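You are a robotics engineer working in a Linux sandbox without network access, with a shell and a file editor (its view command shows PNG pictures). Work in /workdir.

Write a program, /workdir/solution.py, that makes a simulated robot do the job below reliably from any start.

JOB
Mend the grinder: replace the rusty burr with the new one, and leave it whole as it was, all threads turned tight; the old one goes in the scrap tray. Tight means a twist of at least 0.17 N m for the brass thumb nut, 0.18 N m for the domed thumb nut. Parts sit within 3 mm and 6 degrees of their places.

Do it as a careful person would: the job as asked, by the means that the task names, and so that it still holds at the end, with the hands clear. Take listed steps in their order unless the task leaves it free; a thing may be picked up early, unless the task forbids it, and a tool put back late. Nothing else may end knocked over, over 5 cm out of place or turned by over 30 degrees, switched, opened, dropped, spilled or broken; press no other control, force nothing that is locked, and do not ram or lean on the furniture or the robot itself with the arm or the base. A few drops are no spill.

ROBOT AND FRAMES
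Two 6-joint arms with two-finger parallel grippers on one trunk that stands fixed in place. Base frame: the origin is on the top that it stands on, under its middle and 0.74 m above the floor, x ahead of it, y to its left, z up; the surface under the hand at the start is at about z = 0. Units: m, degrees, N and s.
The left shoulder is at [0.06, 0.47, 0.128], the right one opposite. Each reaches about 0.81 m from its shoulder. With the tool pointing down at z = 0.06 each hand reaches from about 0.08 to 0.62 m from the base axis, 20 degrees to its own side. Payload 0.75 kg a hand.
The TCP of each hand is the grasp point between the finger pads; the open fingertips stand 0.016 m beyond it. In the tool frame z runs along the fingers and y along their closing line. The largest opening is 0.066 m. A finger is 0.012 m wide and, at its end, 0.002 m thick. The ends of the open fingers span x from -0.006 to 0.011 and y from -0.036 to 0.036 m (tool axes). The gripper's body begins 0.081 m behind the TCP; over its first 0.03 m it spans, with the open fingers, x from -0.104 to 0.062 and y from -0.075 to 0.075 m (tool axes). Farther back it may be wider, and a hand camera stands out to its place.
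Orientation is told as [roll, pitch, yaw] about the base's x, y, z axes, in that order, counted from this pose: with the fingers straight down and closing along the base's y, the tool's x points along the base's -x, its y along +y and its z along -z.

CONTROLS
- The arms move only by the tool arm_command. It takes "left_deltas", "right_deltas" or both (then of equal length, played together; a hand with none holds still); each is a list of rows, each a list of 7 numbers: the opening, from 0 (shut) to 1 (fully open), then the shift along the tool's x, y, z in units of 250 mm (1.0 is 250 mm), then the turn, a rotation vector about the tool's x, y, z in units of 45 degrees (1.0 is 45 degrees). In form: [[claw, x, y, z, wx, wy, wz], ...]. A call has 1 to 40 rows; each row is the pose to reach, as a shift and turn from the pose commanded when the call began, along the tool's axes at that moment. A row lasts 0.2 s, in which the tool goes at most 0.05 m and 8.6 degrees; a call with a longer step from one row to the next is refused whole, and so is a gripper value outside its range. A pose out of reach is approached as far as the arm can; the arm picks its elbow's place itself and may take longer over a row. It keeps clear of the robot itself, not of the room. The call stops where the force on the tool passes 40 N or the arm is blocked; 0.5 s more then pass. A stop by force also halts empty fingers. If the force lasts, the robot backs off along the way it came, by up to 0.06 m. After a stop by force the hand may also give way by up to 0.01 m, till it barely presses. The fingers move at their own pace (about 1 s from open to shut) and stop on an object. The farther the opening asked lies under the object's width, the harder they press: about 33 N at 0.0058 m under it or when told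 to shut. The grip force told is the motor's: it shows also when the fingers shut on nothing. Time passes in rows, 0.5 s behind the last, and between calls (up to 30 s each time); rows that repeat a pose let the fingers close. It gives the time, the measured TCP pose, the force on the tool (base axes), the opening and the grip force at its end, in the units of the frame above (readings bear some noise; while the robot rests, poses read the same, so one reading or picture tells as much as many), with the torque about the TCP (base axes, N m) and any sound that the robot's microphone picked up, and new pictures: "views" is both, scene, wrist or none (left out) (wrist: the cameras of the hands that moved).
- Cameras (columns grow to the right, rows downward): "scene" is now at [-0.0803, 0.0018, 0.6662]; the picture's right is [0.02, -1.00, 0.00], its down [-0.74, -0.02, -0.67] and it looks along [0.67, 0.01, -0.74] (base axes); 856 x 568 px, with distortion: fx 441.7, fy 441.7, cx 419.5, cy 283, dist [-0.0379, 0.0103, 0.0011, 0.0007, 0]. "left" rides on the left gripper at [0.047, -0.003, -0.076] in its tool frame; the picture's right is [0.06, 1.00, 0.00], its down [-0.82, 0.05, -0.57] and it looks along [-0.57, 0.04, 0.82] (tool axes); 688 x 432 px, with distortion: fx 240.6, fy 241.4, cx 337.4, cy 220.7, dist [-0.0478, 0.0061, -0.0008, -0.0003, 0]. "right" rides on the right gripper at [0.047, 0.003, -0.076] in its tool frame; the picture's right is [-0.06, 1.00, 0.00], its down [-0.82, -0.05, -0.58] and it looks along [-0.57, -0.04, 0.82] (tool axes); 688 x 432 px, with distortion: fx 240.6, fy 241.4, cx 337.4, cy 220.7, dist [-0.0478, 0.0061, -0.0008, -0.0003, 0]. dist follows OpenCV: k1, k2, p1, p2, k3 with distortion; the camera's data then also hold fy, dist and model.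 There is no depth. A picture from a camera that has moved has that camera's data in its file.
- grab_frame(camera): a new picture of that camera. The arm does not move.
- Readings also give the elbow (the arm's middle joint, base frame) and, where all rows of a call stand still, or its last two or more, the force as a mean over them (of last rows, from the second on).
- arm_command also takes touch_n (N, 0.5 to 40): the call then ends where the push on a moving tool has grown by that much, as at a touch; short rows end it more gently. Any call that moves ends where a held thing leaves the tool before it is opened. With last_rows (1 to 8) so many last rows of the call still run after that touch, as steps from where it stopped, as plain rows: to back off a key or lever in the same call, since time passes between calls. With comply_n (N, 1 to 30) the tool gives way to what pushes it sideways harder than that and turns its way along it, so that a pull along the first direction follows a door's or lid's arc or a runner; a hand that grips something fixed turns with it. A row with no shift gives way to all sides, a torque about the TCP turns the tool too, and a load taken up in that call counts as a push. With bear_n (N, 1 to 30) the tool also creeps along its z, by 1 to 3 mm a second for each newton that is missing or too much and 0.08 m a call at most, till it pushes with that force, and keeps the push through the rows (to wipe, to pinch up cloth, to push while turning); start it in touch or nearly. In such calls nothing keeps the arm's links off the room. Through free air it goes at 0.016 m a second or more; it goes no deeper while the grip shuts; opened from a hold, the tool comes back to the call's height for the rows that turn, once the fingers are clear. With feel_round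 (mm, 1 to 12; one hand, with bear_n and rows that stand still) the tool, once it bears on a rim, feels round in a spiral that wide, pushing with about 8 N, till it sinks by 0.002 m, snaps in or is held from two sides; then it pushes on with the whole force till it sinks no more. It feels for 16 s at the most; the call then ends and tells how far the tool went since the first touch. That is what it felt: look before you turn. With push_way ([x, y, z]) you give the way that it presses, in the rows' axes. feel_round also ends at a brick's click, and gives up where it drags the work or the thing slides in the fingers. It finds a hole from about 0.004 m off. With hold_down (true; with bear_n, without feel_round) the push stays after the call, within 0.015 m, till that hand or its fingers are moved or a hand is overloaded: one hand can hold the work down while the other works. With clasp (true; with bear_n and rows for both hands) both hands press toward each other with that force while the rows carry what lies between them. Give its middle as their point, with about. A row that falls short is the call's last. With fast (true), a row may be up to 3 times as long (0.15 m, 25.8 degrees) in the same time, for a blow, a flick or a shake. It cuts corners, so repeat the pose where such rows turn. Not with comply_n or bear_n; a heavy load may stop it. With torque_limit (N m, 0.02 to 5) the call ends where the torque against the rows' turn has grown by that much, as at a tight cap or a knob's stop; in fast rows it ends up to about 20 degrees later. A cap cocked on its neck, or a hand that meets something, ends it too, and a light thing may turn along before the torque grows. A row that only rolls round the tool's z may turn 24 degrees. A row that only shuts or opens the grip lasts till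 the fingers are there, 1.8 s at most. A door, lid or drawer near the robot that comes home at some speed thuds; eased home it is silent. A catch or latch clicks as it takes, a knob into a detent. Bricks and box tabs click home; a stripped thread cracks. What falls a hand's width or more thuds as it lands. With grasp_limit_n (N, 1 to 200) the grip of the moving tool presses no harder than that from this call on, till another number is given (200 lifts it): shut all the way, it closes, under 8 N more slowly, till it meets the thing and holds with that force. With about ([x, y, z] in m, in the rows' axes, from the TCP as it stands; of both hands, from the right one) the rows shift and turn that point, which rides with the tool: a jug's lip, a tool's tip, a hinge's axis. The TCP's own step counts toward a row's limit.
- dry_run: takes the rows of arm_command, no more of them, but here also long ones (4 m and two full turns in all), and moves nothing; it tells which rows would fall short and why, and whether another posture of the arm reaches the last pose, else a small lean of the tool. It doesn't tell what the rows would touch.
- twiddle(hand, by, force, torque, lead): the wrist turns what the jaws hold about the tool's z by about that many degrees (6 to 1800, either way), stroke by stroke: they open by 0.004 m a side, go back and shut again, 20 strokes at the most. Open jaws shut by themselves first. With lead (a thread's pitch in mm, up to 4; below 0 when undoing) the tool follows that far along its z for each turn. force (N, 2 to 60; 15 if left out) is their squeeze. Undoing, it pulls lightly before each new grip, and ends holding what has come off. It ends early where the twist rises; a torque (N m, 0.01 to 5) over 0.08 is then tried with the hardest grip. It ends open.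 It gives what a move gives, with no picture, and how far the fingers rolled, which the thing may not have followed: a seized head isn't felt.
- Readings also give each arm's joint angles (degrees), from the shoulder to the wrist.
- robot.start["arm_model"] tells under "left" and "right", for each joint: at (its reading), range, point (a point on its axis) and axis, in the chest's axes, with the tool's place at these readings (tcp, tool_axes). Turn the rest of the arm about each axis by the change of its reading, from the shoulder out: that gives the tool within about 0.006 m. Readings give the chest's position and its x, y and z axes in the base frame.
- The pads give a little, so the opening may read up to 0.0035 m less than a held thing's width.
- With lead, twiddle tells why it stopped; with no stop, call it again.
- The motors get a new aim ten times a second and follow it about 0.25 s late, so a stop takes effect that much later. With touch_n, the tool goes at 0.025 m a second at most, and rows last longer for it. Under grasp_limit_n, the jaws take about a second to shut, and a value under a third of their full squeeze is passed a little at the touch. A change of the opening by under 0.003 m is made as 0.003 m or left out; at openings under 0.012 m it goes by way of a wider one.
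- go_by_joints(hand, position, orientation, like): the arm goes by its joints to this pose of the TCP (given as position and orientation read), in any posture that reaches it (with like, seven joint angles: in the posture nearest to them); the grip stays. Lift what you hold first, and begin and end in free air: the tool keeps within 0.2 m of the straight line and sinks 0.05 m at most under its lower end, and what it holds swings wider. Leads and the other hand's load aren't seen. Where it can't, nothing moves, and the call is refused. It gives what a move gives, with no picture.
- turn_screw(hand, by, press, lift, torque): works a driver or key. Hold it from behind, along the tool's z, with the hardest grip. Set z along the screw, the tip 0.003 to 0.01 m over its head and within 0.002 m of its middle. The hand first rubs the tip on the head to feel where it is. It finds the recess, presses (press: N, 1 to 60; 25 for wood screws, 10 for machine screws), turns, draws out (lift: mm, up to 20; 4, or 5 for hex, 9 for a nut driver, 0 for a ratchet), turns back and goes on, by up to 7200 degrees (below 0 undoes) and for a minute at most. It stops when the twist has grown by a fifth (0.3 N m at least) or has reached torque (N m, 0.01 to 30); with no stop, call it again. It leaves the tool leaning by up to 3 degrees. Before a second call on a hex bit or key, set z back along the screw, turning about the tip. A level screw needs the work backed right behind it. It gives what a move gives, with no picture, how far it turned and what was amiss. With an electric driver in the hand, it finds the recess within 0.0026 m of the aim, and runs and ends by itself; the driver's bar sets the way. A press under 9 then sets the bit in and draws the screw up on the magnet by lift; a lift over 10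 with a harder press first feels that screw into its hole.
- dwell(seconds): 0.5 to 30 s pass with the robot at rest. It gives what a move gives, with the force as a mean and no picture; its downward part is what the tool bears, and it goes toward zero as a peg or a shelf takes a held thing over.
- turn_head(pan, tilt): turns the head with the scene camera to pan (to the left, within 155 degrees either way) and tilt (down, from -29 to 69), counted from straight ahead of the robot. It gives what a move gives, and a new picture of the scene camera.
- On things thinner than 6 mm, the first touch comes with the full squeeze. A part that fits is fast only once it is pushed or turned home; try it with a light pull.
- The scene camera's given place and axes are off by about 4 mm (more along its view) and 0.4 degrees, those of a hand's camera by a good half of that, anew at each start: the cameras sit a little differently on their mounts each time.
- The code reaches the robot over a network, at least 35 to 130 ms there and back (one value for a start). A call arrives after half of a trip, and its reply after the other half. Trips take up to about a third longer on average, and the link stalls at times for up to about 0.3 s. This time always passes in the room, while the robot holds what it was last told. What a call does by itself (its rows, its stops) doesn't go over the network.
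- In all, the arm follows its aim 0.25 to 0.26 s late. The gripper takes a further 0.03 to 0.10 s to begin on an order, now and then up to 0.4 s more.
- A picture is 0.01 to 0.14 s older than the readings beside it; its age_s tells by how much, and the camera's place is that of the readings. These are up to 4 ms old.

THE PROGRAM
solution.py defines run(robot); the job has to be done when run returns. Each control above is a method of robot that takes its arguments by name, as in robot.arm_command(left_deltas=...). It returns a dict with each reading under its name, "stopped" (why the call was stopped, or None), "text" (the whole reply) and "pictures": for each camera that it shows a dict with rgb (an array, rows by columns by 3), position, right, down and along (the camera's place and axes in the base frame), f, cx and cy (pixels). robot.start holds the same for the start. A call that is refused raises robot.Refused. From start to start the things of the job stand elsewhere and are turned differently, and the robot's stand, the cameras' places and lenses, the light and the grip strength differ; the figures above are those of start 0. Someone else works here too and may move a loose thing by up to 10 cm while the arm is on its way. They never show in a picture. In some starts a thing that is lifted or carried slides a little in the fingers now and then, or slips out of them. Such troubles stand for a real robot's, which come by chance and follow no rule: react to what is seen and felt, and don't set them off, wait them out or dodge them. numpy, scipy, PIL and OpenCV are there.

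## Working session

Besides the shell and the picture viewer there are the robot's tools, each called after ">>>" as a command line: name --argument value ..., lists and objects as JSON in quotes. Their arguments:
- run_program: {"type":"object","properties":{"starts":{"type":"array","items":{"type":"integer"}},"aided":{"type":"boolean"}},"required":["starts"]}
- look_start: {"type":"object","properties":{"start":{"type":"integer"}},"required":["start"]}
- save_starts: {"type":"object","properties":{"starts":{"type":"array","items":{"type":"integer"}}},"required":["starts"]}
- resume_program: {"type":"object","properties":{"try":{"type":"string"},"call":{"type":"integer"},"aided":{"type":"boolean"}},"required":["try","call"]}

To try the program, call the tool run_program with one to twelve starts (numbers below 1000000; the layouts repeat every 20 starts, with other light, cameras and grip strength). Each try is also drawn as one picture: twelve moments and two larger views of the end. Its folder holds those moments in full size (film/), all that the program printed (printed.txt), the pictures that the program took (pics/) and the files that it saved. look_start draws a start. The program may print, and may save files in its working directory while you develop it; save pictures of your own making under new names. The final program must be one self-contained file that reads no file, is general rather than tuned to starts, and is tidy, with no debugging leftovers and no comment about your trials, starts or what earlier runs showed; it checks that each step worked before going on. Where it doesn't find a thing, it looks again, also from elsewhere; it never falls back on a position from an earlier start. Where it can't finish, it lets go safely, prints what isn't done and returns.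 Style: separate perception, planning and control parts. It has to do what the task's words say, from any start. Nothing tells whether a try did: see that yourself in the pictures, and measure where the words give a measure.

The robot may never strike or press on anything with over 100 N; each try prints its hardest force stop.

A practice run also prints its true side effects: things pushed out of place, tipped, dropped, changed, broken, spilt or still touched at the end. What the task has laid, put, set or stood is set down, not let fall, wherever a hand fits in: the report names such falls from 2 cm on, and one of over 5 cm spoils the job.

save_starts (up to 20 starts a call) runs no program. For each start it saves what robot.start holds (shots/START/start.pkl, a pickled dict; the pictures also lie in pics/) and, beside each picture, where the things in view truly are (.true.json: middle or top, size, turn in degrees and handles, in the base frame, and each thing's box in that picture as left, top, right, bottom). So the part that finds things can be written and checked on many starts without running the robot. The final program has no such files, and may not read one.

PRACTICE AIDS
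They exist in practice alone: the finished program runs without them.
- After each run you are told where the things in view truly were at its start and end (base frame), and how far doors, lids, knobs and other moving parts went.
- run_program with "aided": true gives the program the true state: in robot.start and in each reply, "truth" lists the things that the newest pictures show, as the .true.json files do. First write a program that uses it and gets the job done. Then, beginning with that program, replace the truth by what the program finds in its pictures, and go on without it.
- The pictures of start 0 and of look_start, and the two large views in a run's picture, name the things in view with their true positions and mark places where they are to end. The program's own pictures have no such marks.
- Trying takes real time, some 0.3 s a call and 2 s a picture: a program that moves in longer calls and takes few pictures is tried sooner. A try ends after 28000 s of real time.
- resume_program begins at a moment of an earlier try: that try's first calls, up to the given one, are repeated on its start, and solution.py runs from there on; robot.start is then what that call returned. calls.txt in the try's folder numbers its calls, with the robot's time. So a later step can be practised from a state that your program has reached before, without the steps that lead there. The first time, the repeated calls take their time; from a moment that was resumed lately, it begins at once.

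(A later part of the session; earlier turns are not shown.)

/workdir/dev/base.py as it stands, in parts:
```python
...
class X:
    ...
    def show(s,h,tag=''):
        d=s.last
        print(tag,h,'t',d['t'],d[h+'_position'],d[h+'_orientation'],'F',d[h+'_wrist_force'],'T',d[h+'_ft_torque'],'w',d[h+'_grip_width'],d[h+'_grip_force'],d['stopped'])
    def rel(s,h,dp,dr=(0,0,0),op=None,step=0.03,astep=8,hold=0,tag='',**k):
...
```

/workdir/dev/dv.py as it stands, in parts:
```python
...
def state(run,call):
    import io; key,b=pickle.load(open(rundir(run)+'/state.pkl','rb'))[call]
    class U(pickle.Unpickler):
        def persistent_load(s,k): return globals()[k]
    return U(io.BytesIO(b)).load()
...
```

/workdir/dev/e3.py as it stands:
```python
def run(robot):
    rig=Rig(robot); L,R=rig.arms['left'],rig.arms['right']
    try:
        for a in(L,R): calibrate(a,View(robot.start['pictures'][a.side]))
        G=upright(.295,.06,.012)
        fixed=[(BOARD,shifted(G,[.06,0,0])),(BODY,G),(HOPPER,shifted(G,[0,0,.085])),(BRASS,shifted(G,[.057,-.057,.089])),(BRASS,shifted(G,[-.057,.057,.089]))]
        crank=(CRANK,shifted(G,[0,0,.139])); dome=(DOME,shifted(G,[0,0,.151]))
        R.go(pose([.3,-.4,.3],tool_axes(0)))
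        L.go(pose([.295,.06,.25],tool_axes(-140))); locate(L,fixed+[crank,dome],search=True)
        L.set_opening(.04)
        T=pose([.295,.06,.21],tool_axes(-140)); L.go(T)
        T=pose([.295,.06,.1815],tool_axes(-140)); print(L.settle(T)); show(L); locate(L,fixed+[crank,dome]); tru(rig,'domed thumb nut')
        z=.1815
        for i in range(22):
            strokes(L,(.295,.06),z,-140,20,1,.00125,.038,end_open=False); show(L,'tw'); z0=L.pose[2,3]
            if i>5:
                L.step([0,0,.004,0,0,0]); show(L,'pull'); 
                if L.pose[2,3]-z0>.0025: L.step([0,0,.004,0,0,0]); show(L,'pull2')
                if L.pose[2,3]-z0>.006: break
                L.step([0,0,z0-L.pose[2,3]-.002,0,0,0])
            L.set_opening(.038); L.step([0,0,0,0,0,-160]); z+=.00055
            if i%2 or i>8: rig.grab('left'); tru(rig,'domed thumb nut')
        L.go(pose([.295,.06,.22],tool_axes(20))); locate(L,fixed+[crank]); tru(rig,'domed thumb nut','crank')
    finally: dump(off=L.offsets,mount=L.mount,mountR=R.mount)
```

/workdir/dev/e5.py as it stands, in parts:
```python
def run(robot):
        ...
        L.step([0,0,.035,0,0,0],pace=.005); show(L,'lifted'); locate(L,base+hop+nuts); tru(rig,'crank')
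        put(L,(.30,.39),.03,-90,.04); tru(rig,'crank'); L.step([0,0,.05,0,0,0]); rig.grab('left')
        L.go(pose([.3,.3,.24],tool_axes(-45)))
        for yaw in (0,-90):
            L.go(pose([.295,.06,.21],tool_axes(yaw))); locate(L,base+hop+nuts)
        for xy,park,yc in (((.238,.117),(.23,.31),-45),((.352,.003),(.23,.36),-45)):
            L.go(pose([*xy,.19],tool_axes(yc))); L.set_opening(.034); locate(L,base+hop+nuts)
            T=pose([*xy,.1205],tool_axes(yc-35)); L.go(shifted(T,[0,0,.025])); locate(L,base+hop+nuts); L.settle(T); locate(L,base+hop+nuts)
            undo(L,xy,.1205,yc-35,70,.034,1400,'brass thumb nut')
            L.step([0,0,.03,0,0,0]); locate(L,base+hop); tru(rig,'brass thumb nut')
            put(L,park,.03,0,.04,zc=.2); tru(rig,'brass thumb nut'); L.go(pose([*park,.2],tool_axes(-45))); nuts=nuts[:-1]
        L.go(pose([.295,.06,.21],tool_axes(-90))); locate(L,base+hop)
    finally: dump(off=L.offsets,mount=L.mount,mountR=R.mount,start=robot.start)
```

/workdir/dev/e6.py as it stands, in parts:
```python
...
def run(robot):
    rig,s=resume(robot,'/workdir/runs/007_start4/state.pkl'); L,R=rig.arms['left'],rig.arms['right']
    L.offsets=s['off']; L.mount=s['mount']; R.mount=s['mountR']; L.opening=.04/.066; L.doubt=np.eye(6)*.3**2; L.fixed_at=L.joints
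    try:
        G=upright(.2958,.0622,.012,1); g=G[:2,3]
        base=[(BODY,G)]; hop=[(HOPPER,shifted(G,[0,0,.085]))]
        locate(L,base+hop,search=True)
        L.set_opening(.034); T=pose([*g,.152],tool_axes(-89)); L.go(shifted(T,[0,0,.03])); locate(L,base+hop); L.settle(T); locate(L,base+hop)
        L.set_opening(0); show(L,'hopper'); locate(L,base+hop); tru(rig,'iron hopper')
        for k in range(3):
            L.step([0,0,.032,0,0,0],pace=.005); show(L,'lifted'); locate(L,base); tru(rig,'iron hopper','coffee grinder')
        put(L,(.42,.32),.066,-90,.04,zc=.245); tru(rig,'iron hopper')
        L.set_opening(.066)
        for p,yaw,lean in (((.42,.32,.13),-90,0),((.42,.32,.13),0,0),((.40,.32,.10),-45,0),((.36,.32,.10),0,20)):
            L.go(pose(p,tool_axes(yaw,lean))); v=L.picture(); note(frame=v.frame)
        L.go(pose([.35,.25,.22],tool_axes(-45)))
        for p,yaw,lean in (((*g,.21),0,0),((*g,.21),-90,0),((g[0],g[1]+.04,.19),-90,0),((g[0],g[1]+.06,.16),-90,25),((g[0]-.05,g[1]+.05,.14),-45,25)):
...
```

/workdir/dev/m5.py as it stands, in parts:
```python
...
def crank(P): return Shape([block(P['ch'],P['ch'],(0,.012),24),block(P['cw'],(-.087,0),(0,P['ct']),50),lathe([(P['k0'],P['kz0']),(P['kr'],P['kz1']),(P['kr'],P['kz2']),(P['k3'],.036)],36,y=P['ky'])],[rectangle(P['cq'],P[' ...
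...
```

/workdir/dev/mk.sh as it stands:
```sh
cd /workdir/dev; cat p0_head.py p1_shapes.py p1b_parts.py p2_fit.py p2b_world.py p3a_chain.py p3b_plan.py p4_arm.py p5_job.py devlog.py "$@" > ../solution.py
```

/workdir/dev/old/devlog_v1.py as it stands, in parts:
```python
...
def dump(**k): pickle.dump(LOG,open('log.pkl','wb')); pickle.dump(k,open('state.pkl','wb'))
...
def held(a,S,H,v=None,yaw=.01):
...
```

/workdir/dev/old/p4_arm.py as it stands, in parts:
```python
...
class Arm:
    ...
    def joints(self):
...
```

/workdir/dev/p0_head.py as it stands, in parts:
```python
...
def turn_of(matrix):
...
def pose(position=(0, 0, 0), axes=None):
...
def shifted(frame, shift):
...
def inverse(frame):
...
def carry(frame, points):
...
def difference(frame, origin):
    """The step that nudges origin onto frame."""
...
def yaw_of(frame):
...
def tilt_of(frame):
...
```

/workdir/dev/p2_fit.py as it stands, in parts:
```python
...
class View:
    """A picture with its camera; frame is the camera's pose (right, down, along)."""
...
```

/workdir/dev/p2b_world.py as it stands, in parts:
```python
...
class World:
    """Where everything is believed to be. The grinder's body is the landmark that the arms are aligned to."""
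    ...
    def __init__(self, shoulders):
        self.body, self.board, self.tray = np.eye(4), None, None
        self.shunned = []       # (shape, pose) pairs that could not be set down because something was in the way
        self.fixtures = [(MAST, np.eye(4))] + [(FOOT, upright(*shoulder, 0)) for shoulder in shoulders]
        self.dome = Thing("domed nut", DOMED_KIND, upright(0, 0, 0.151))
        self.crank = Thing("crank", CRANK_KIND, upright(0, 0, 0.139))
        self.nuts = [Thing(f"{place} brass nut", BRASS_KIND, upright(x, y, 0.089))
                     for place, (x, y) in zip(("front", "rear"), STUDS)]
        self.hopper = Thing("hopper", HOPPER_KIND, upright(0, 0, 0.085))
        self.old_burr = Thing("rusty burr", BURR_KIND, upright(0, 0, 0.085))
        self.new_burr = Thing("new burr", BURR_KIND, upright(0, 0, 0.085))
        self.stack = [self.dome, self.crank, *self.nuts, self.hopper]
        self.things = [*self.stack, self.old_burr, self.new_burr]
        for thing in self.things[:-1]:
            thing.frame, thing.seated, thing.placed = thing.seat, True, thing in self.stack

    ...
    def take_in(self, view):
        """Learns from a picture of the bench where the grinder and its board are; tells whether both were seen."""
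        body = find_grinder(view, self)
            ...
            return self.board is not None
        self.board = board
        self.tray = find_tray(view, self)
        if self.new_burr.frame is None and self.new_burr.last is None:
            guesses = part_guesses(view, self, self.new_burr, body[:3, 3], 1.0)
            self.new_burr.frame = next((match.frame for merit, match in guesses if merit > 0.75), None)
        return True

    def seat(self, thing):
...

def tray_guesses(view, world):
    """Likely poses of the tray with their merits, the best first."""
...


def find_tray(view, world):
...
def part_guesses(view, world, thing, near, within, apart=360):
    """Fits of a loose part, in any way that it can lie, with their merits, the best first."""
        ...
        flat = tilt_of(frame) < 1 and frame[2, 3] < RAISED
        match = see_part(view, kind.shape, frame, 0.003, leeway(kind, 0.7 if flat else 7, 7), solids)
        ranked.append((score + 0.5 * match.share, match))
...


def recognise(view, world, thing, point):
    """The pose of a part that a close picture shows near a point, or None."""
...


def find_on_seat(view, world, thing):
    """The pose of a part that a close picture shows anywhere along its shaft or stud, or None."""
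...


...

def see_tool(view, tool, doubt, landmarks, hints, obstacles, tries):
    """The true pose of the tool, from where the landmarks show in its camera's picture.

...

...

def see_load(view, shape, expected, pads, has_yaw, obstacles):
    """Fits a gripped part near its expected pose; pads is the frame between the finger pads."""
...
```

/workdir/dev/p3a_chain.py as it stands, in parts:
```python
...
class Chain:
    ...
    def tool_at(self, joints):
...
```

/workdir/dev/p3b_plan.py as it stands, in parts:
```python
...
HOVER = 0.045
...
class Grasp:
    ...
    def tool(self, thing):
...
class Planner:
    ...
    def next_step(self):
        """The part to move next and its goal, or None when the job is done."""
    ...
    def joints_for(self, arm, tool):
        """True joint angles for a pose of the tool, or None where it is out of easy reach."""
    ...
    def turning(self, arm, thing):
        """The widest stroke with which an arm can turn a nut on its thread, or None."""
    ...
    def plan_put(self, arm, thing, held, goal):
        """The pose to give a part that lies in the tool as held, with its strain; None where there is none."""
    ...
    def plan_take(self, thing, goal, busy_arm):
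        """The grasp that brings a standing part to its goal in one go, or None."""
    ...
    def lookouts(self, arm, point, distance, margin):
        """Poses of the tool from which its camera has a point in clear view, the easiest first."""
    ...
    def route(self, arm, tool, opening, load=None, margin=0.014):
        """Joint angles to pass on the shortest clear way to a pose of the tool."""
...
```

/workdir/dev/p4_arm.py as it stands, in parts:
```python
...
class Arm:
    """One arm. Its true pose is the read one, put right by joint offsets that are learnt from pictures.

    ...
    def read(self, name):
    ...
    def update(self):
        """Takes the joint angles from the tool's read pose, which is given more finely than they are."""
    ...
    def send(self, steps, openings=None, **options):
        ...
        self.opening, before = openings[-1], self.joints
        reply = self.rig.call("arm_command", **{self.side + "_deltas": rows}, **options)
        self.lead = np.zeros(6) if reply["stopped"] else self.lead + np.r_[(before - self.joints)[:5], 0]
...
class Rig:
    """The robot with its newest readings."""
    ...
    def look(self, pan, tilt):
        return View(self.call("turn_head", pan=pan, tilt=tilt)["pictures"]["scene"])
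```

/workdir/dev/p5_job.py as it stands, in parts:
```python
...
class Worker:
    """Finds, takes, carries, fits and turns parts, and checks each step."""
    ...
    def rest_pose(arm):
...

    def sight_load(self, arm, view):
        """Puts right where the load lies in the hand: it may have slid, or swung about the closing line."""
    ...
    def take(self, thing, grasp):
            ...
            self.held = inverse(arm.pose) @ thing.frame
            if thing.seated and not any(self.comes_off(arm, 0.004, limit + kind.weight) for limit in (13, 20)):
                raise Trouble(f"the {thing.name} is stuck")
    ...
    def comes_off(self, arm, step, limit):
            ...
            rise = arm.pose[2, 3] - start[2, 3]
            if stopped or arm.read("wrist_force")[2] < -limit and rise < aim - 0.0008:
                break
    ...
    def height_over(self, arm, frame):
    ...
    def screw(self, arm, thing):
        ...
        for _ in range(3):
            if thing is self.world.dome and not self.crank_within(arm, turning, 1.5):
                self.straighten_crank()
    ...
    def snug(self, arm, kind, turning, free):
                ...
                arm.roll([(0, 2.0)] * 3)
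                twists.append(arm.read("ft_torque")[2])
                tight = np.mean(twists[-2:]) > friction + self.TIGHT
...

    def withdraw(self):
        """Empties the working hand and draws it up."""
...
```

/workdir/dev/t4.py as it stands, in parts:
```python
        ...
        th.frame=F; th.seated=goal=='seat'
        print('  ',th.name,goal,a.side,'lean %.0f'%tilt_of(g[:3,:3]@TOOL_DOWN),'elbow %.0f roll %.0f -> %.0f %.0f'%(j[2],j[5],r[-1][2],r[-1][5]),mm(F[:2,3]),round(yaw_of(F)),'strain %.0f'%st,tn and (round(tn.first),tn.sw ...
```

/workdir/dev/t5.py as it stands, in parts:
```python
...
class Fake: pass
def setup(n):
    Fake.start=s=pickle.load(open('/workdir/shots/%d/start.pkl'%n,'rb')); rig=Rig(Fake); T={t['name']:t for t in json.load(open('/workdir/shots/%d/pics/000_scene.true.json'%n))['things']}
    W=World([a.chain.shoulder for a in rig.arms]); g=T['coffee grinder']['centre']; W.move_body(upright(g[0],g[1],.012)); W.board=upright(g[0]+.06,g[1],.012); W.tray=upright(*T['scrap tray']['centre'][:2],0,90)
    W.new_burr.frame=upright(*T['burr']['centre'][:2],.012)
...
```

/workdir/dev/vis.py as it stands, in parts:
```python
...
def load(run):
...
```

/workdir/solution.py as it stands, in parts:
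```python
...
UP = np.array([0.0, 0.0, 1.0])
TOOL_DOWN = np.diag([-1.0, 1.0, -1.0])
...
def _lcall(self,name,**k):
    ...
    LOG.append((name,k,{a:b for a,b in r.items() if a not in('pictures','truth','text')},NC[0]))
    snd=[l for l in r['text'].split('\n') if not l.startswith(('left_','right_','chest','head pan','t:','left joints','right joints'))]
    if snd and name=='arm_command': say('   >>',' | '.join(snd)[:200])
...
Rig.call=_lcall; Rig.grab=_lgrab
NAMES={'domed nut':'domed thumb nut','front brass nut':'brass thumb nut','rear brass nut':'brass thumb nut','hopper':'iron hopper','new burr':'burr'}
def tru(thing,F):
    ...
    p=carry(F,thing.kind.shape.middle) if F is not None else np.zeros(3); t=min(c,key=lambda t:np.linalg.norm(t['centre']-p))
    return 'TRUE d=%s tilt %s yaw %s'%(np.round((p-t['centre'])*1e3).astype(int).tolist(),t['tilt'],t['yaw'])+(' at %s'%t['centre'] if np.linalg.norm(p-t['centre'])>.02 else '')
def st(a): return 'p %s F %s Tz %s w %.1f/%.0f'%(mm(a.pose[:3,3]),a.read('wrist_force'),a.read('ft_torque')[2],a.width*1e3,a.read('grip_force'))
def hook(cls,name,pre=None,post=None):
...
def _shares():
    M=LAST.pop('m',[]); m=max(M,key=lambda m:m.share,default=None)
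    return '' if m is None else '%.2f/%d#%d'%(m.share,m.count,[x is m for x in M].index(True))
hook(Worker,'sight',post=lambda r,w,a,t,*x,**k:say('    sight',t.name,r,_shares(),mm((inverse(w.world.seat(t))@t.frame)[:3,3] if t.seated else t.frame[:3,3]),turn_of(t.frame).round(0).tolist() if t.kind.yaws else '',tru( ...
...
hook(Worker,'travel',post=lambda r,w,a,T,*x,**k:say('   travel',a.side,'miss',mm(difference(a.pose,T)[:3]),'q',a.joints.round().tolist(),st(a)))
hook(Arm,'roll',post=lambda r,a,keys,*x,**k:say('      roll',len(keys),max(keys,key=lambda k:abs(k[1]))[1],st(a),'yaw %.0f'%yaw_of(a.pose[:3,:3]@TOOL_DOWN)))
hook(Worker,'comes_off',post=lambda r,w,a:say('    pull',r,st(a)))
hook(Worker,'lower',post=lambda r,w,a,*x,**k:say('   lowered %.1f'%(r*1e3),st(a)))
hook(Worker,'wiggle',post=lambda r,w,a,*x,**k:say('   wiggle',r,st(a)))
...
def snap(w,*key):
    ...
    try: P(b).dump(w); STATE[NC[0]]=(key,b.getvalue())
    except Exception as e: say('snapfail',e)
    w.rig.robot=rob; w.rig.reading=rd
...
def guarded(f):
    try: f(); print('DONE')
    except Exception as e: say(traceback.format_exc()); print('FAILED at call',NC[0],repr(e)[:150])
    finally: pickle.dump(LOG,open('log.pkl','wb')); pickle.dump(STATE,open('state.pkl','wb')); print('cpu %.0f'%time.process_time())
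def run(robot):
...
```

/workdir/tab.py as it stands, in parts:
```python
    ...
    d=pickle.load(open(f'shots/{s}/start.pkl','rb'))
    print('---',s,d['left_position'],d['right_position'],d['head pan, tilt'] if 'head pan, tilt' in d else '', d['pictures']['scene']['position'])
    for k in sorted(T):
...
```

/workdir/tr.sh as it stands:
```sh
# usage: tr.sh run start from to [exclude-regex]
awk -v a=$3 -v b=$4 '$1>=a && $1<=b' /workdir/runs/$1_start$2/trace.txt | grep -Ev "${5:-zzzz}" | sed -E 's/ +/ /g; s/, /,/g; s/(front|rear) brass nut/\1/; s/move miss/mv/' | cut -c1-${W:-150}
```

```bash
cd /workdir/dev; cat > devlog.py <<'EOF'
import pickle, os, sys, time, traceback
LOG=[]; NC=[0]; TR=[None]; STATE={}; OUT=open('trace.txt','w',buffering=1)
def mm(v): return np.round(np.asarray(v)*1e3,1).tolist()
def say(*a): print(NC[0],*a,file=OUT)
_print=print
def print(*a,**k):
    if 'file' not in k: _print(NC[0],'PRINT',*a,file=OUT); _print(NC[0],*a)
    else: _print(*a,**k)
_call=Rig.call
def _lcall(self,name,**k):
    r=_call(self,name,**k); NC[0]+=1
    if r.get('truth'): TR[0]=r['truth']
    LOG.append((name,k,{a:b for a,b in r.items() if a not in('pictures','truth','text')},NC[0]))
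    if name=='turn_head': LOG.append(('look','scene',dict(truth=TR[0],cam={k:v for k,v in r['pictures']['scene'].items() if k!='rgb'}),NC[0]))
    snd=[l for l in r['text'].split('\n') if not l.startswith(('left_','right_','chest','head pan','t:','left joints','right joints'))]
    if snd and name=='arm_command': say('   >>',' | '.join(snd)[:200])
    return r
def _lgrab(self,camera):
    r=self.robot.grab_frame(camera=camera); NC[0]+=1; TR[0]=r.get('truth'); a=[a for a in self.arms if a.side==camera][0]
    LOG.append(('grab',camera,dict(truth=TR[0],tool=a.pose,mount=a.mount,width=a.width,cam={k:v for k,v in r['pictures'][camera].items() if k!='rgb'}),NC[0])); return r['pictures'][camera]
Rig.call=_lcall; Rig.grab=_lgrab
NAMES={'domed nut':'domed thumb nut','front brass nut':'brass thumb nut','rear brass nut':'brass thumb nut','hopper':'iron hopper','new burr':'burr'}
def tru(thing,F):
    c=[t for t in TR[0] or [] if t['name']==NAMES.get(thing.name,thing.name)]
    if not c: return ''
    p=carry(F,thing.kind.shape.middle) if F is not None else np.zeros(3); t=min(c,key=lambda t:np.linalg.norm(t['centre']-p))
    return 'TRUE d=%s tilt %s yaw %s'%(np.round((p-t['centre'])*1e3).astype(int).tolist(),t['tilt'],t['yaw'])+(' at %s'%t['centre'] if np.linalg.norm(p-t['centre'])>.02 else '')
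def st(a): return 'p %s F %s Tz %s w %.1f/%.0f'%(mm(a.pose[:3,3]),a.read('wrist_force'),a.read('ft_torque')[2],a.width*1e3,a.read('grip_force'))
def hook(cls,name,pre=None,post=None):
    f=getattr(cls,name) if cls else globals()[name]
    def g(*a,**k):
        if pre: pre(*a,**k)
        r=f(*a,**k)
        if post: post(r,*a,**k)
        return r
    if cls: setattr(cls,name,g)
    else: globals()[name]=g
LAST={}
def _keep(r,view,shape,expected,*a,**k):
    LAST.setdefault('m',[]).append(r)
    if LOG and LOG[-1][0]=='grab': LOG[-1][2].setdefault('fits',[]).append((view.frame,expected,r.frame,r.share,r.count))
hook(None,'see_part',post=_keep); hook(None,'see_load',post=_keep)
def fr(F): return None if F is None else (np.round(F[:3,3]*1e3).astype(int).tolist(),round(tilt_of(F)),round(yaw_of(F)))
hook(Worker,'crank_within',post=lambda r,w,a,*x:say('    crank_within',r,'%.1f'%(yaw_of(w.world.crank.frame)-yaw_of(w.world.body)),_shares(),tru(w.world.crank,w.world.crank.frame)))
hook(None,'see_tool',post=lambda r,v,tool,*a,**k:say('    fix',mm(difference(r.frame,tool)[:3]),difference(r.frame,tool)[3:].round(1).tolist(),'%.2f'%r.share,r.count))
def _shares():
    M=LAST.pop('m',[]); m=max(M,key=lambda m:m.share,default=None)
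    return '' if m is None else '%.2f/%d#%d'%(m.share,m.count,[x is m for x in M].index(True))
hook(Worker,'sight',post=lambda r,w,a,t,*x,**k:say('    sight',t.name,r,_shares(),mm((inverse(w.world.seat(t))@t.frame)[:3,3] if t.seated else t.frame[:3,3]),turn_of(t.frame).round(0).tolist() if t.kind.yaws else 'tl %.0f'%tilt_of(t.frame),tru(t,t.frame)))
hook(Worker,'sight_load',post=lambda r,w,a,*x,**k:say('    load',_shares(),'H',mm(w.held[:3,3]),'rel',mm((inverse(w.world.seat(w.load))@a.pose@w.held)[:3,3]),turn_of(a.pose@w.held).round(1).tolist(),tru(w.load,a.pose@w.held)))
hook(Worker,'move',post=lambda r,w,a,T,*x,**k:say('      move miss',mm(difference(a.pose,T)[:3]),st(a)))
hook(Worker,'feel',post=lambda r,w,a,T,*x,**k:say('      feel miss',mm(difference(a.pose,T)[:3]),st(a)))
hook(Worker,'travel',post=lambda r,w,a,T,*x,**k:say('   travel',a.side,'miss',mm(difference(a.pose,T)[:3]),'q',a.joints.round().tolist(),st(a)))
hook(Arm,'roll',post=lambda r,a,keys,*x,**k:say('      roll',len(keys),max(keys,key=lambda k:abs(k[1]))[1],st(a),'yaw %.0f'%a.yaw))
hook(Worker,'comes_off',post=lambda r,w,a,*x:say('    pull',r,st(a)))
hook(Worker,'lower',post=lambda r,w,a,F,*x,**k:say('   lowered %.1f'%(w.height_over(a,F)*1e3),st(a)))
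hook(Worker,'wiggle',post=lambda r,w,a,*x,**k:say('   wiggle',r,st(a)))
hook(None,'part_guesses',post=lambda r,v,w,t,*a,**k:(_shares(),say('   guesses',t.name,[('%.2f %.2f/%d'%(m,f.share,f.count),fr(f.frame)) for m,f in r[:3]],tru(t,r[0][1].frame) if r else '')))
hook(None,'tray_guesses',post=lambda r,v,w:say('   tray',[('%.2f %.2f/%d'%(m,f.share,f.count),fr(f.frame)) for m,f in r[:2]],[t['centre'] for t in TR[0] or [] if t['name']=='scrap tray']))
hook(None,'recognise',post=lambda r,v,w,t,p:say('   recognise',t.name,fr(r),tru(t,r)))
hook(None,'find_on_seat',post=lambda r,v,w,t:say('   on_seat',t.name,_shares(),None if r is None else mm((inverse(w.seat(t))@r)[:3,3]),tru(t,r)))
hook(World,'take_in',post=lambda r,w,v:say('   take_in',r,fr(w.body),fr(w.board),fr(w.tray),fr(w.new_burr.frame)))
hook(Worker,'take',pre=lambda w,t,g:say('  TAKE',t.name,g.arm.side,'lean %.0f'%tilt_of(g.tool(t)[:3,:3]@TOOL_DOWN),'t',w.rig.reading['t']))
def snap(w,*key):
    rob=w.rig.robot; rd=w.rig.reading; w.rig.robot=None; w.rig.reading={k:v for k,v in rd.items() if k not in('pictures','truth')}
    names={id(v):k for k,v in globals().items() if isinstance(v,(Shape,Kind))}
    import io; b=io.BytesIO()
    class P(pickle.Pickler):
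        def persistent_id(s,o):
            if id(o) in names: return names[id(o)]
            if isinstance(o,type) and globals().get(o.__name__) is o and o.__name__ in('Worker','Rig','Arm','Chain','World','Thing','Planner','Turning','Grasp'): return o.__name__
    try: P(b).dump(w); STATE[NC[0]]=(key,b.getvalue())
    except Exception as e: say('snapfail',e)
    w.rig.robot=rob; w.rig.reading=rd
def unsnap(robot,path,call):
    import io; key,b=pickle.load(open(path+'/state.pkl','rb'))[call]
    class U(pickle.Unpickler):
        def persistent_load(s,k): return globals()[k]
    w=U(io.BytesIO(b)).load(); w.rig.robot=robot; w.rig.reading.update(robot.start); NC[0]=call; return w,key
def _find(w,t):
    snap(w,t.name,'find'); say('FIND',t.name,fr(t.last),'t',w.rig.reading['t'])
hook(Worker,'find',pre=_find)
def _bring(w,t,goal): snap(w,t.name,goal); say('BRING',t.name,goal,'t',w.rig.reading['t'])
hook(Worker,'bring',pre=_bring)
def _withdraw(w): snap(w,'withdraw'); say('WITHDRAW')
hook(Worker,'withdraw',pre=_withdraw)
_mend=mend
def mend(w):
    try: _mend(w)
    except Exception: say(traceback.format_exc()); raise
def guarded(f):
    try: f()
    except Exception as e: say(traceback.format_exc()); print('FAILED at call',NC[0],repr(e)[:150])
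    finally: pickle.dump(LOG,open('log.pkl','wb')); pickle.dump(STATE,open('state.pkl','wb')); print('cpu %.0f'%time.process_time())
_run=run
EOF
cat > e_full.py <<'EOF'
def run(robot):
    guarded(lambda:_run(robot))
EOF
cat > t6.py <<'EOF'
from t5 import *
def go(n,dx=0):
    rig,W,P=setup(n); busy=None; print("start",n,[len(P.lookouts(a,carry(W.body,[0,0,.11]),.23,.045)) for a in rig.arms])
    for _ in range(16):
        step=P.next_step()
        if step is None: break
        th,goal=step
        t0=time.time(); G=P.plan_take(th,goal,busy)
        if G is None: goal='between'; G=P.plan_take(th,goal,busy)
        if G is None: print('  ',th.name,goal,'NONE'); break
        a,g=G.arm,G.frame
        if busy is not a:
            if busy: busy.joints=P.route(busy,Worker.rest_pose(busy),.04)[-1]
            a.joints=P.joints_for(a,Worker.rest_pose(a))
        busy=a; tn=P.turning(a,th) if th.kind.thread else None; lift=th.kind.clear if th.seated else HOVER
        t1=time.time(); r0=P.route(a,shifted(th.frame@g,min(lift,.06)*UP),th.kind.opening)
        j=P.joints_for(a,shifted(th.frame@g,(lift if th.seated else .022)*UP)); th.frame=None; th.seated=False; st,F=P.plan_put(a,th,inverse(g),goal); a.joints=j
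        t2=time.time(); r=P.route(a,shifted(F@g,(th.kind.clear if goal=='seat' else HOVER)*UP),th.kind.girth,(th.kind.shape,inverse(g)))
        th.frame=F; th.seated=goal=='seat'; th.placed=goal in('seat','tray'); a.joints=P.joints_for(a,shifted(F@g,(.022 if th.kind.thread and th.seated else .035)*UP))
        z=lambda r:[round(a.chain.tool_at(x)[2,3]*1e3) for x in r]
        print('  ',th.name[:5],goal,a.side,'lean %.0f'%tilt_of(g[:3,:3]@TOOL_DOWN),np.round(F[:2,3]*1e3),round(yaw_of(F)),'str %.0f'%st,tn and tn.sweep,z(r0),z(r),'%.0f %.0f %.0fs'%(t1-t0,t2-t1,time.time()-t2))
for n in eval(sys.argv[1]): go(n)
EOF
(python t6.py "[0]" > /tmp/a.txt 2>&1 &) ; python t6.py "[17]"; sleep 3; cat /tmp/a.txt
```

```text
start 17 [14, 22]
   domed aside right lean 0 [ 360. -200.] -150 str 24 180.0 [204] [241, 241, 76] 8 5 3s
   crank aside right lean 0 [ 360. -280.] 0 str 30 None [181, 206] [206, 76] 9 1 1s
   front aside left lean 0 [180. 120.] 15 str 20 75.0 [158, 143] [166, 76] 17 5 1s
   rear  aside right lean 0 [ 400. -140.] -90 str 24 75.0 [143] [166, 76] 11 10 2s
   hoppe aside right lean 0 [ 240. -240.] 0 str 22 None [206, 209] [249, 109] 3 3 3s
   rusty tray right lean 0 [ 230. -465.] -75 str 1 None [214, 196] [253, 88] 1 4 2s
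   new b seat left lean 10 [245. -40.] 0 str 0 None [98] [240, 225] 5 1 2s
   hoppe seat right lean 0 [245. -40.] 0 str 1 None [109] [251, 237] 1 0 4s
   rear  seat right lean 0 [302. -97.] -8 str 0 75.0 [341, 341, 76] [168, 143] 4 3 2s
   front seat left lean 0 [188.  17.] 6 str 0 75.0 [76] [168, 143] 4 2 3s
   crank seat right lean 0 [245. -40.] 0 str 1 None [76] [206, 206] 2 1 4s
   domed seat right lean 0 [245. -40.] -38 str 0 180.0 [205, 76] [218, 204] 1 2 5s
```

```bash
cd /workdir/dev; cat > t30.py <<'EOF'
from t5 import *
for n in eval(sys.argv[1]):
    rig,W0,P=setup(n); W=World([a.chain.shoulder for a in rig.arms]); v=View(Fake.start['pictures']['scene']); t0=time.time()
    ok=W.take_in(v)
    d=lambda a,b:None if a is None else (np.round(difference(a,b)[:3]*1e3).tolist(),round(yaw_of(a)),round(tilt_of(a)))
    g=part_guesses(v,W,W.new_burr,W.body[:3,3],1.0) if ok else []
    print(n,ok,d(W.body,W0.body),d(W.board,W0.board),d(W.tray,W0.tray),d(W.new_burr.frame,W0.new_burr.frame),['%.2f'%m for m,_ in g[:3]],'%.0fs'%(time.time()-t0),flush=True)
EOF
(python t30.py "range(10,20)" > /tmp/a.txt 2>&1 &) ; python t30.py "range(10)"; sleep 10; cat /tmp/a.txt
```

```text
0 True ([-1.0, -1.0, 0.0], -1, 0) ([-4.0, -2.0, 0.0], -1, 0) ([-9.0, -2.0, 1.0], 0, 0) ([1.0, 2.0, 0.0], 0, 0) ['1.00', '0.69', '0.66'] 46s
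1 True ([2.0, -4.0, 0.0], 0, 0) ([5.0, -4.0, 0.0], 0, 0) ([-0.0, -2.0, 0.0], 0, 0) ([3.0, -4.0, -1.0], 0, 0) ['1.01', '0.72', '0.68'] 36s
2 True ([-3.0, -1.0, 0.0], 1, 0) ([3.0, -0.0, 0.0], 0, 0) ([2.0, 2.0, -0.0], 0, 0) ([-1.0, 1.0, 0.0], 0, 0) ['0.98', '0.67', '0.62'] 33s
3 True ([6.0, -1.0, 0.0], 0, 0) ([7.0, -2.0, 0.0], 0, 0) ([2.0, -1.0, 1.0], 0, 0) ([8.0, 1.0, -1.0], 0, 0) ['0.92', '0.67', '0.67'] 34s
4 True ([-1.0, 3.0, 0.0], 1, 0) ([0.0, 3.0, 0.0], 0, 0) ([3.0, 2.0, 1.0], 1, 0) ([-2.0, 4.0, -1.0], 0, 0) ['0.92', '0.71', '0.70'] 26s
5 True ([-0.0, -1.0, 0.0], 0, 0) ([3.0, -6.0, 0.0], 0, 0) ([2.0, 6.0, -2.0], 0, 0) ([-0.0, -4.0, -0.0], 0, 0) ['1.06', '0.68', '0.67'] 27s
6 True ([-4.0, -2.0, 0.0], 0, 0) ([-0.0, -2.0, 0.0], 0, 0) ([-1.0, 0.0, -1.0], 0, 0) ([-4.0, -3.0, 1.0], 0, 0) ['0.99', '0.72', '0.69'] 34s
7 True ([-1.0, -1.0, 0.0], 0, 0) ([0.0, -1.0, 0.0], 0, 0) ([-1.0, -1.0, 0.0], 0, 0) ([-1.0, -1.0, -1.0], 0, 0) ['1.08', '0.70', '0.67'] 36s
8 True ([-3.0, 1.0, 0.0], 0, 0) ([-2.0, 2.0, 0.0], 0, 0) ([-4.0, 2.0, -0.0], 0, 0) ([-2.0, 2.0, -0.0], 0, 0) ['0.94', '0.70', '0.67'] 34s
9 True ([-1.0, -2.0, 0.0], 0, 0) ([1.0, -7.0, 0.0], 0, 0) ([-1.0, 5.0, -3.0], 0, 0) ([-2.0, -3.0, -1.0], 0, 0) ['1.06', '0.71', '0.70'] 36s
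10 True ([-5.0, -6.0, 0.0], 0, 0) ([3.0, -3.0, 0.0], 0, 0) ([-3.0, 2.0, -1.0], 0, 0) ([-6.0, -6.0, 0.0], 0, 0) ['0.90', '0.71', '0.68'] 48s
11 True ([-1.0, 7.0, 0.0], 0, 0) ([2.0, 7.0, 0.0], 0, 0) ([2.0, 8.0, 1.0], 0, 0) ([-1.0, 7.0, -1.0], 0, 0) ['1.03', '0.72', '0.65'] 34s
12 True ([2.0, 1.0, 0.0], 0, 0) ([5.0, 1.0, 0.0], 0, 0) ([5.0, 1.0, -0.0], 1, 0) ([3.0, 1.0, -1.0], 0, 0) ['1.02', '0.74', '0.71'] 33s
13 True ([5.0, -6.0, 0.0], 0, 0) ([6.0, -8.0, 0.0], 0, 0) ([5.0, -9.0, 2.0], 0, 0) ([5.0, -7.0, -0.0], 0, 0) ['1.01', '0.67', '0.66'] 31s
14 True ([4.0, -9.0, 0.0], 0, 0) ([6.0, -10.0, 0.0], 0, 0) ([1.0, -9.0, 1.0], 0, 0) ([5.0, -9.0, 0.0], 0, 0) ['0.86', '0.68', '0.65'] 25s
15 True ([3.0, 4.0, 0.0], 0, 0) ([5.0, 4.0, 0.0], 0, 0) ([5.0, 4.0, -1.0], 0, 0) ([4.0, 4.0, 0.0], 0, 0) ['1.08', '0.75', '0.73'] 24s
16 True ([2.0, -1.0, 0.0], 0, 0) ([6.0, -1.0, 0.0], 0, 0) ([2.0, 1.0, 0.0], 0, 0) None ['0.69', '0.67', '0.67'] 35s
17 True ([1.0, 7.0, 0.0], 0, 0) ([-2.0, 9.0, 0.0], 1, 0) ([2.0, 6.0, 1.0], 1, 0) ([-1.0, 9.0, 0.0], 0, 0) ['1.05', '0.76', '0.72'] 33s
18 True ([-5.0, 4.0, 0.0], 0, 0) ([-2.0, 5.0, 0.0], 0, 0) ([-5.0, 6.0, -1.0], 0, 0) ([-5.0, 3.0, 1.0], 0, 0) ['1.00', '0.73', '0.71'] 34s
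19 True ([-4.0, 1.0, 0.0], 0, 0) ([2.0, 2.0, 0.0], 0, 0) ([-2.0, 5.0, -2.0], 0, 0) ([-3.0, -2.0, 0.0], 0, 0) ['0.97', '0.68', '0.68'] 32s
```

```bash
cd /workdir/dev; nproc; uptime; time python t6.py "[0]"
```

```text
2
 06:18:18 up 15 min,  0 users,  load average: 1.52, 1.86, 1.06
start 0 [35, 7]
   domed aside left lean 0 [320. 400.] -75 str 31 180.0 [219, 204] [216, 76] 6 7 1s
   crank aside left lean 0 [460. 180.] 0 str 33 None [181, 206] [206, 76] 10 2 1s
   front aside left lean 0 [240. 260.] 0 str 23 75.0 [181, 181, 143] [166, 76] 3 4 0s
   rear  aside left lean 0 [320. 260.] 0 str 40 80.0 [206, 206, 143] [191, 191, 76] 5 7 2s
   hoppe aside left lean 0 [440. 300.] 0 str 27 None [181, 209] [249, 109] 1 1 1s
   rusty tray right lean 30 [ 280. -315.] -60 str 7 None [198] [255, 90] 3 1 2s
   new b seat left lean 0 [295. 110.] 0 str 1 None [96] [239, 223] 1 0 3s
   hoppe seat left lean 0 [295. 110.] 0 str 2 None [224, 109] [251, 237] 0 2 1s
   rear  seat left lean 0 [352.  53.] 10 str 0 80.0 [266, 76] [218, 218, 143] 1 3 4s
   front seat left lean 0 [238. 167.] -9 str 0 75.0 [216, 216, 76] [168, 143] 2 2 1s
   crank seat left lean 0 [295. 110.] 0 str 2 None [191, 191, 76] [206, 206] 0 1 1s
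   domed seat left lean 0 [295. 110.] -27 str 0 180.0 [216, 76] [218, 204] 0 1 2s
real	1m24.275s
user	2m18.622s
sys	0m0.165s
```

```bash
cd /workdir/dev; export OMP_NUM_THREADS=1 OPENBLAS_NUM_THREADS=1; python -m cProfile -o /tmp/p.prof t6.py "[4]" | cut -c1-110; python -c "
import pstats; pstats.Stats('/tmp/p.prof').sort_stats('tottime').print_stats(10)" | tail -16 | cut -c1-140
```

```text
start 4 [34, 8]
   domed aside left lean 0 [420. 240.] -30 str 25 180.0 [219, 204] [216, 76] 5 4 1s
   crank aside left lean 0 [460. 180.] 0 str 35 None [206, 206] [206, 76] 9 2 1s
   front aside left lean 0 [240. 220.] 15 str 19 75.0 [181, 181, 143] [166, 76] 5 8 1s
   rear  aside right lean 0 [ 420. -220.] -165 str 25 75.0 [143] [191, 76] 6 2 3s
   hoppe aside left lean 0 [280. 340.] 0 str 32 None [209] [249, 109] 2 0 1s
   rusty tray right lean 20 [ 280. -365.] -30 str 1 None [213, 198] [255, 90] 3 2 2s
   new b seat left lean 0 [295.  60.] 0 str 1 None [97] [238, 238, 223] 1 0 2s
   hoppe seat left lean 0 [295.  60.] 0 str 1 None [124, 109] [251, 237] 0 3 2s
   rear  seat right lean 0 [352.   3.] 8 str 8 75.0 [76] [218, 143] 2 1 2s
   front seat left lean 0 [238. 117.] 7 str 0 75.0 [76] [168, 143] 2 1 1s
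   crank seat left lean 0 [295.  60.] 0 str 1 None [241, 76] [206, 206] 0 1 2s
   domed seat left lean 0 [295.  60.] 0 str 0 180.0 [205, 76] [218, 204] 1 1 2s
   Ordered by: internal time
   List reduced from 2344 to 10 due to restriction <10>

   ncalls  tottime  percall  cumtime  percall filename:lineno(function)
   386844    9.889    0.000    9.889    0.000 {method 'reduce' of 'numpy.ufunc' objects}
    10417    9.204    0.001    9.204    0.001 {method 'reduceat' of 'numpy.ufunc' objects}
    69/31    9.055    0.131   10.047    0.324 <string>:1093(parking)
   486410    8.464    0.000    8.600    0.000 <string>:65(carry)
    12666    5.632    0.000   26.931    0.002 <string>:248(clearance)
   462007    4.582    0.000    4.582    0.000 {Rodrigues}
    73781    3.602    0.000   16.325    0.000 <string>:919(links)
     7904    2.700    0.000   38.351    0.005 <string>:1050(gap)
    43912    2.110    0.000    6.561    0.000 <string>:41(turn_of)
```

```bash
cd /workdir/dev; python - <<'EOF'
import re
s=open('p2b_world.py').read()
s=s.replace("""        self.board = board
        self.tray = find_tray(view, self)
        if self.new_burr.frame is None and self.new_burr.last is None:
            guesses = part_guesses(view, self, self.new_burr, body[:3, 3], 1.0)
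            self.new_burr.frame = next((match.frame for merit, match in guesses if merit > 0.75), None)
""","""        self.board = board
        if self.tray is None:
            self.tray = find_tray(view, self)
        if self.new_burr.frame is None and self.new_burr.last is None:
            guesses = part_guesses(view, self, self.new_burr, body[:3, 3], 1.0)
            self.new_burr.frame = next((match.frame for merit, match in guesses if merit > 0.83), None)
""")
open('p2b_world.py','w').write(s)
EOF
sh mk.sh e_full.py; cd /tmp && python -c "
import sys; sys.path.insert(0,'/workdir'); import solution"
```

```text
(no output)
```

>>> run_program --starts '[2,3,16,19]' --aided true

```text
start 2: the program ran to its end; ended at 3504 s after 1932 calls; force stops 1, the hardest at 50 N; side effects: none; picture: runs/017_start2/film.png
truly, at the start (base frame, m): grounds drawer middle [0.272, 0.06, 0.045], turned -90.0 degrees; burr middle [0.329, -0.094, 0.03], turned -141.0 degrees; iron hopper middle [0.295, 0.06, 0.124], turned -90.0 degrees; crank middle [0.295, 0.017, 0.169], turned -90.0 degrees; brass thumb nut middle [0.238, 0.117, 0.109], turned -90.0 degrees; brass thumb nut middle [0.352, 0.003, 0.109], turned -90.0 degrees; domed thumb nut middle [0.295, 0.06, 0.173], turned -90.0 degrees; rusty burr middle [0.295, 0.06, 0.115], turned -90.0 degrees; scrap top [0.28, -0.365, 0.004], turned -90.0 degrees; coffee grinder middle [0.295, 0.06, 0.092], turned -90.0 degrees; grinder parts board middle [0.355, 0.06, 0.006], turned -90.0 degrees; scrap tray middle [0.28, -0.365, 0.011], turned -90.0 degrees; grinder leaflet middle [0.652, 0.102, 0.133], turned -96.0 degrees
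truly, at the end (base frame, m): grounds drawer middle [0.27, 0.057, 0.045], turned -92.0 degrees; burr middle [0.293, 0.056, 0.115], turned -141.0 degrees; iron hopper middle [0.294, 0.056, 0.124], turned -91.0 degrees; crank middle [0.443, 0.091, 0.03], turned -90.0 degrees; brass thumb nut middle [0.139, -0.002, 0.008], turned -137.0 degrees; brass thumb nut middle [0.349, -0.002, 0.109], turned 42.0 degrees; domed thumb nut middle [0.424, 0.215, 0.022], turned 27.0 degrees; rusty burr middle [0.293, -0.359, 0.022], turned -117.0 degrees; scrap top [0.28, -0.365, 0.004], turned -90.0 degrees; scrap tray middle [0.28, -0.365, 0.011], turned -90.0 degrees
1426 Setback: the front brass nut slipped out of the hand
1447 Setback: the right arm stopped in row 1 (right hand): the force on the tool passed its limit at 50 N (the readings are from after the stop); the commanded pose is now the measured one
1497 Setback: the front brass nut is not where it should be
1640 Setback: the right arm has no clear way to [ 0.158 -0.     0.065]
1928 Not finished: too much went wrong. Not in place: domed nut, crank, front brass nut.
1932 cpu 2453

start 3: the program ran to its end; ended at 2189 s after 1430 calls; force stops 0; side effects: none; picture: runs/017_start3/film.png
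truly, at the start (base frame, m): grounds drawer middle [0.271, 0.11, 0.045], turned -90.0 degrees; burr middle [0.219, 0.27, 0.03], turned 121.0 degrees; iron hopper middle [0.295, 0.11, 0.124], turned -90.0 degrees; crank middle [0.295, 0.067, 0.169], turned -90.0 degrees; brass thumb nut middle [0.238, 0.167, 0.109], turned -90.0 degrees; brass thumb nut middle [0.352, 0.053, 0.109], turned -90.0 degrees; domed thumb nut middle [0.295, 0.11, 0.173], turned -90.0 degrees; rusty burr middle [0.295, 0.11, 0.115], turned -90.0 degrees; scrap top [0.28, -0.315, 0.004], turned -90.0 degrees; coffee grinder middle [0.295, 0.11, 0.092], turned -90.0 degrees; grinder parts board middle [0.355, 0.11, 0.006], turned -90.0 degrees; scrap tray middle [0.28, -0.315, 0.011], turned -90.0 degrees; grinder leaflet middle [0.662, 0.121, 0.133], turned -90.0 degrees
truly, at the end (base frame, m): grounds drawer middle [0.272, 0.109, 0.045], turned -90.0 degrees; burr middle [0.295, 0.108, 0.115], turned 121.0 degrees; iron hopper middle [0.295, 0.108, 0.124], turned -90.0 degrees; crank middle [0.295, 0.066, 0.169], turned -89.0 degrees; brass thumb nut middle [0.238, 0.166, 0.109], turned -142.0 degrees; brass thumb nut middle [0.352, 0.052, 0.109], turned -93.0 degrees; domed thumb nut middle [0.295, 0.109, 0.173], turned 33.0 degrees; rusty burr middle [0.281, -0.313, 0.022], turned -151.0 degrees; scrap top [0.28, -0.315, 0.004], turned -90.0 degrees; scrap tray middle [0.28, -0.315, 0.011], turned -90.0 degrees; coffee grinder middle [0.295, 0.109, 0.092], turned -90.0 degrees
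450 Setback: the hopper is not seen over its seat
502 Setback: the hopper is not seen over its seat
546 Setback: the hopper slipped out of the hand
574 Setback: the hopper is not seen over its seat
624 Setback: the hopper is not seen over its seat
675 Setback: the hopper is not seen over its seat
720 Setback: the hopper slipped out of the hand
748 Setback: the hopper is not seen over its seat
799 Setback: the hopper is not seen over its seat
842 Setback: the hopper slipped out of the hand
874 Setback: the hopper is not seen over its seat
1055 Setback: the front brass nut is not where it should be
1189 Setback: the front brass nut does not go onto its seat
1428 The grinder has its new burr and is whole again; the rusty burr is in the scrap tray.
1430 cpu 415

start 16: the program ran to its end; ended at 1548 s after 890 calls; force stops 0; side effects: none; picture: runs/017_start16/film.png
truly, at the start (base frame, m): grounds drawer middle [0.272, 0.06, 0.045], turned -90.0 degrees; burr middle [0.43, 0.068, 0.03], turned -137.0 degrees; iron hopper middle [0.295, 0.06, 0.124], turned -90.0 degrees; crank middle [0.295, 0.017, 0.169], turned -90.0 degrees; brass thumb nut middle [0.238, 0.117, 0.109], turned -90.0 degrees; brass thumb nut middle [0.352, 0.003, 0.109], turned -90.0 degrees; domed thumb nut middle [0.295, 0.06, 0.173], turned -90.0 degrees; rusty burr middle [0.295, 0.06, 0.115], turned -90.0 degrees; scrap top [0.28, -0.365, 0.004], turned -90.0 degrees; coffee grinder middle [0.295, 0.06, 0.092], turned -90.0 degrees; grinder parts board middle [0.355, 0.06, 0.006], turned -90.0 degrees; scrap tray middle [0.28, -0.365, 0.011], turned -90.0 degrees; grinder leaflet middle [0.661, -0.009, 0.133], turned -95.0 degrees
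truly, at the end (base frame, m): grounds drawer middle [0.27, 0.059, 0.045], turned -92.0 degrees; burr middle [0.294, 0.058, 0.115], turned 133.0 degrees; iron hopper middle [0.293, 0.059, 0.124], turned -91.0 degrees; crank middle [0.292, 0.015, 0.169], turned -91.0 degrees; brass thumb nut middle [0.238, 0.117, 0.109], turned -43.0 degrees; brass thumb nut middle [0.349, 0.0, 0.109], turned -67.0 degrees; domed thumb nut middle [0.294, 0.058, 0.173], turned 57.0 degrees; rusty burr middle [0.274, -0.368, 0.022], turned -119.0 degrees; scrap top [0.28, -0.365, 0.004], turned -90.0 degrees; scrap tray middle [0.28, -0.365, 0.011], turned -90.0 degrees
407 Setback: the new burr is not where it should be
434 Setback: the new burr slipped out of the hand
888 The grinder has its new burr and is whole again; the rusty burr is in the scrap tray.
890 cpu 226

start 19: the program ran to its end; ended at 1500 s after 887 calls; force stops 0; side effects: none; picture: runs/017_start19/film.png
truly, at the start (base frame, m): grounds drawer middle [0.271, 0.06, 0.045], turned -90.0 degrees; burr middle [0.204, 0.209, 0.03], turned -109.0 degrees; iron hopper middle [0.295, 0.06, 0.124], turned -90.0 degrees; crank middle [0.295, 0.017, 0.169], turned -90.0 degrees; brass thumb nut middle [0.238, 0.117, 0.109], turned -90.0 degrees; brass thumb nut middle [0.352, 0.003, 0.109], turned -90.0 degrees; domed thumb nut middle [0.295, 0.06, 0.173], turned -90.0 degrees; rusty burr middle [0.295, 0.06, 0.115], turned -90.0 degrees; scrap top [0.28, -0.365, 0.004], turned -90.0 degrees; coffee grinder middle [0.295, 0.06, 0.092], turned -90.0 degrees; grinder parts board middle [0.355, 0.06, 0.006], turned -90.0 degrees; scrap tray middle [0.28, -0.365, 0.011], turned -90.0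 degrees; grinder leaflet middle [0.644, 0.115, 0.133], turned -89.0 degrees
truly, at the end (base frame, m): grounds drawer middle [0.271, 0.059, 0.045], turned -91.0 degrees; burr middle [0.294, 0.058, 0.115], turned -105.0 degrees; iron hopper middle [0.294, 0.057, 0.124], turned -92.0 degrees; crank middle [0.293, 0.015, 0.169], turned -91.0 degrees; brass thumb nut middle [0.238, 0.116, 0.109], turned -123.0 degrees; brass thumb nut middle [0.35, 0.0, 0.109], turned -139.0 degrees; domed thumb nut middle [0.294, 0.058, 0.173], turned 14.0 degrees; rusty burr middle [0.283, -0.359, 0.022], turned -119.0 degrees; scrap top [0.28, -0.365, 0.004], turned -90.0 degrees; scrap tray middle [0.28, -0.365, 0.011], turned -90.0 degrees
474 Setback: the hopper is not seen over its seat
885 The grinder has its new burr and is whole again; the rusty burr is in the scrap tray.
887 cpu 205
```

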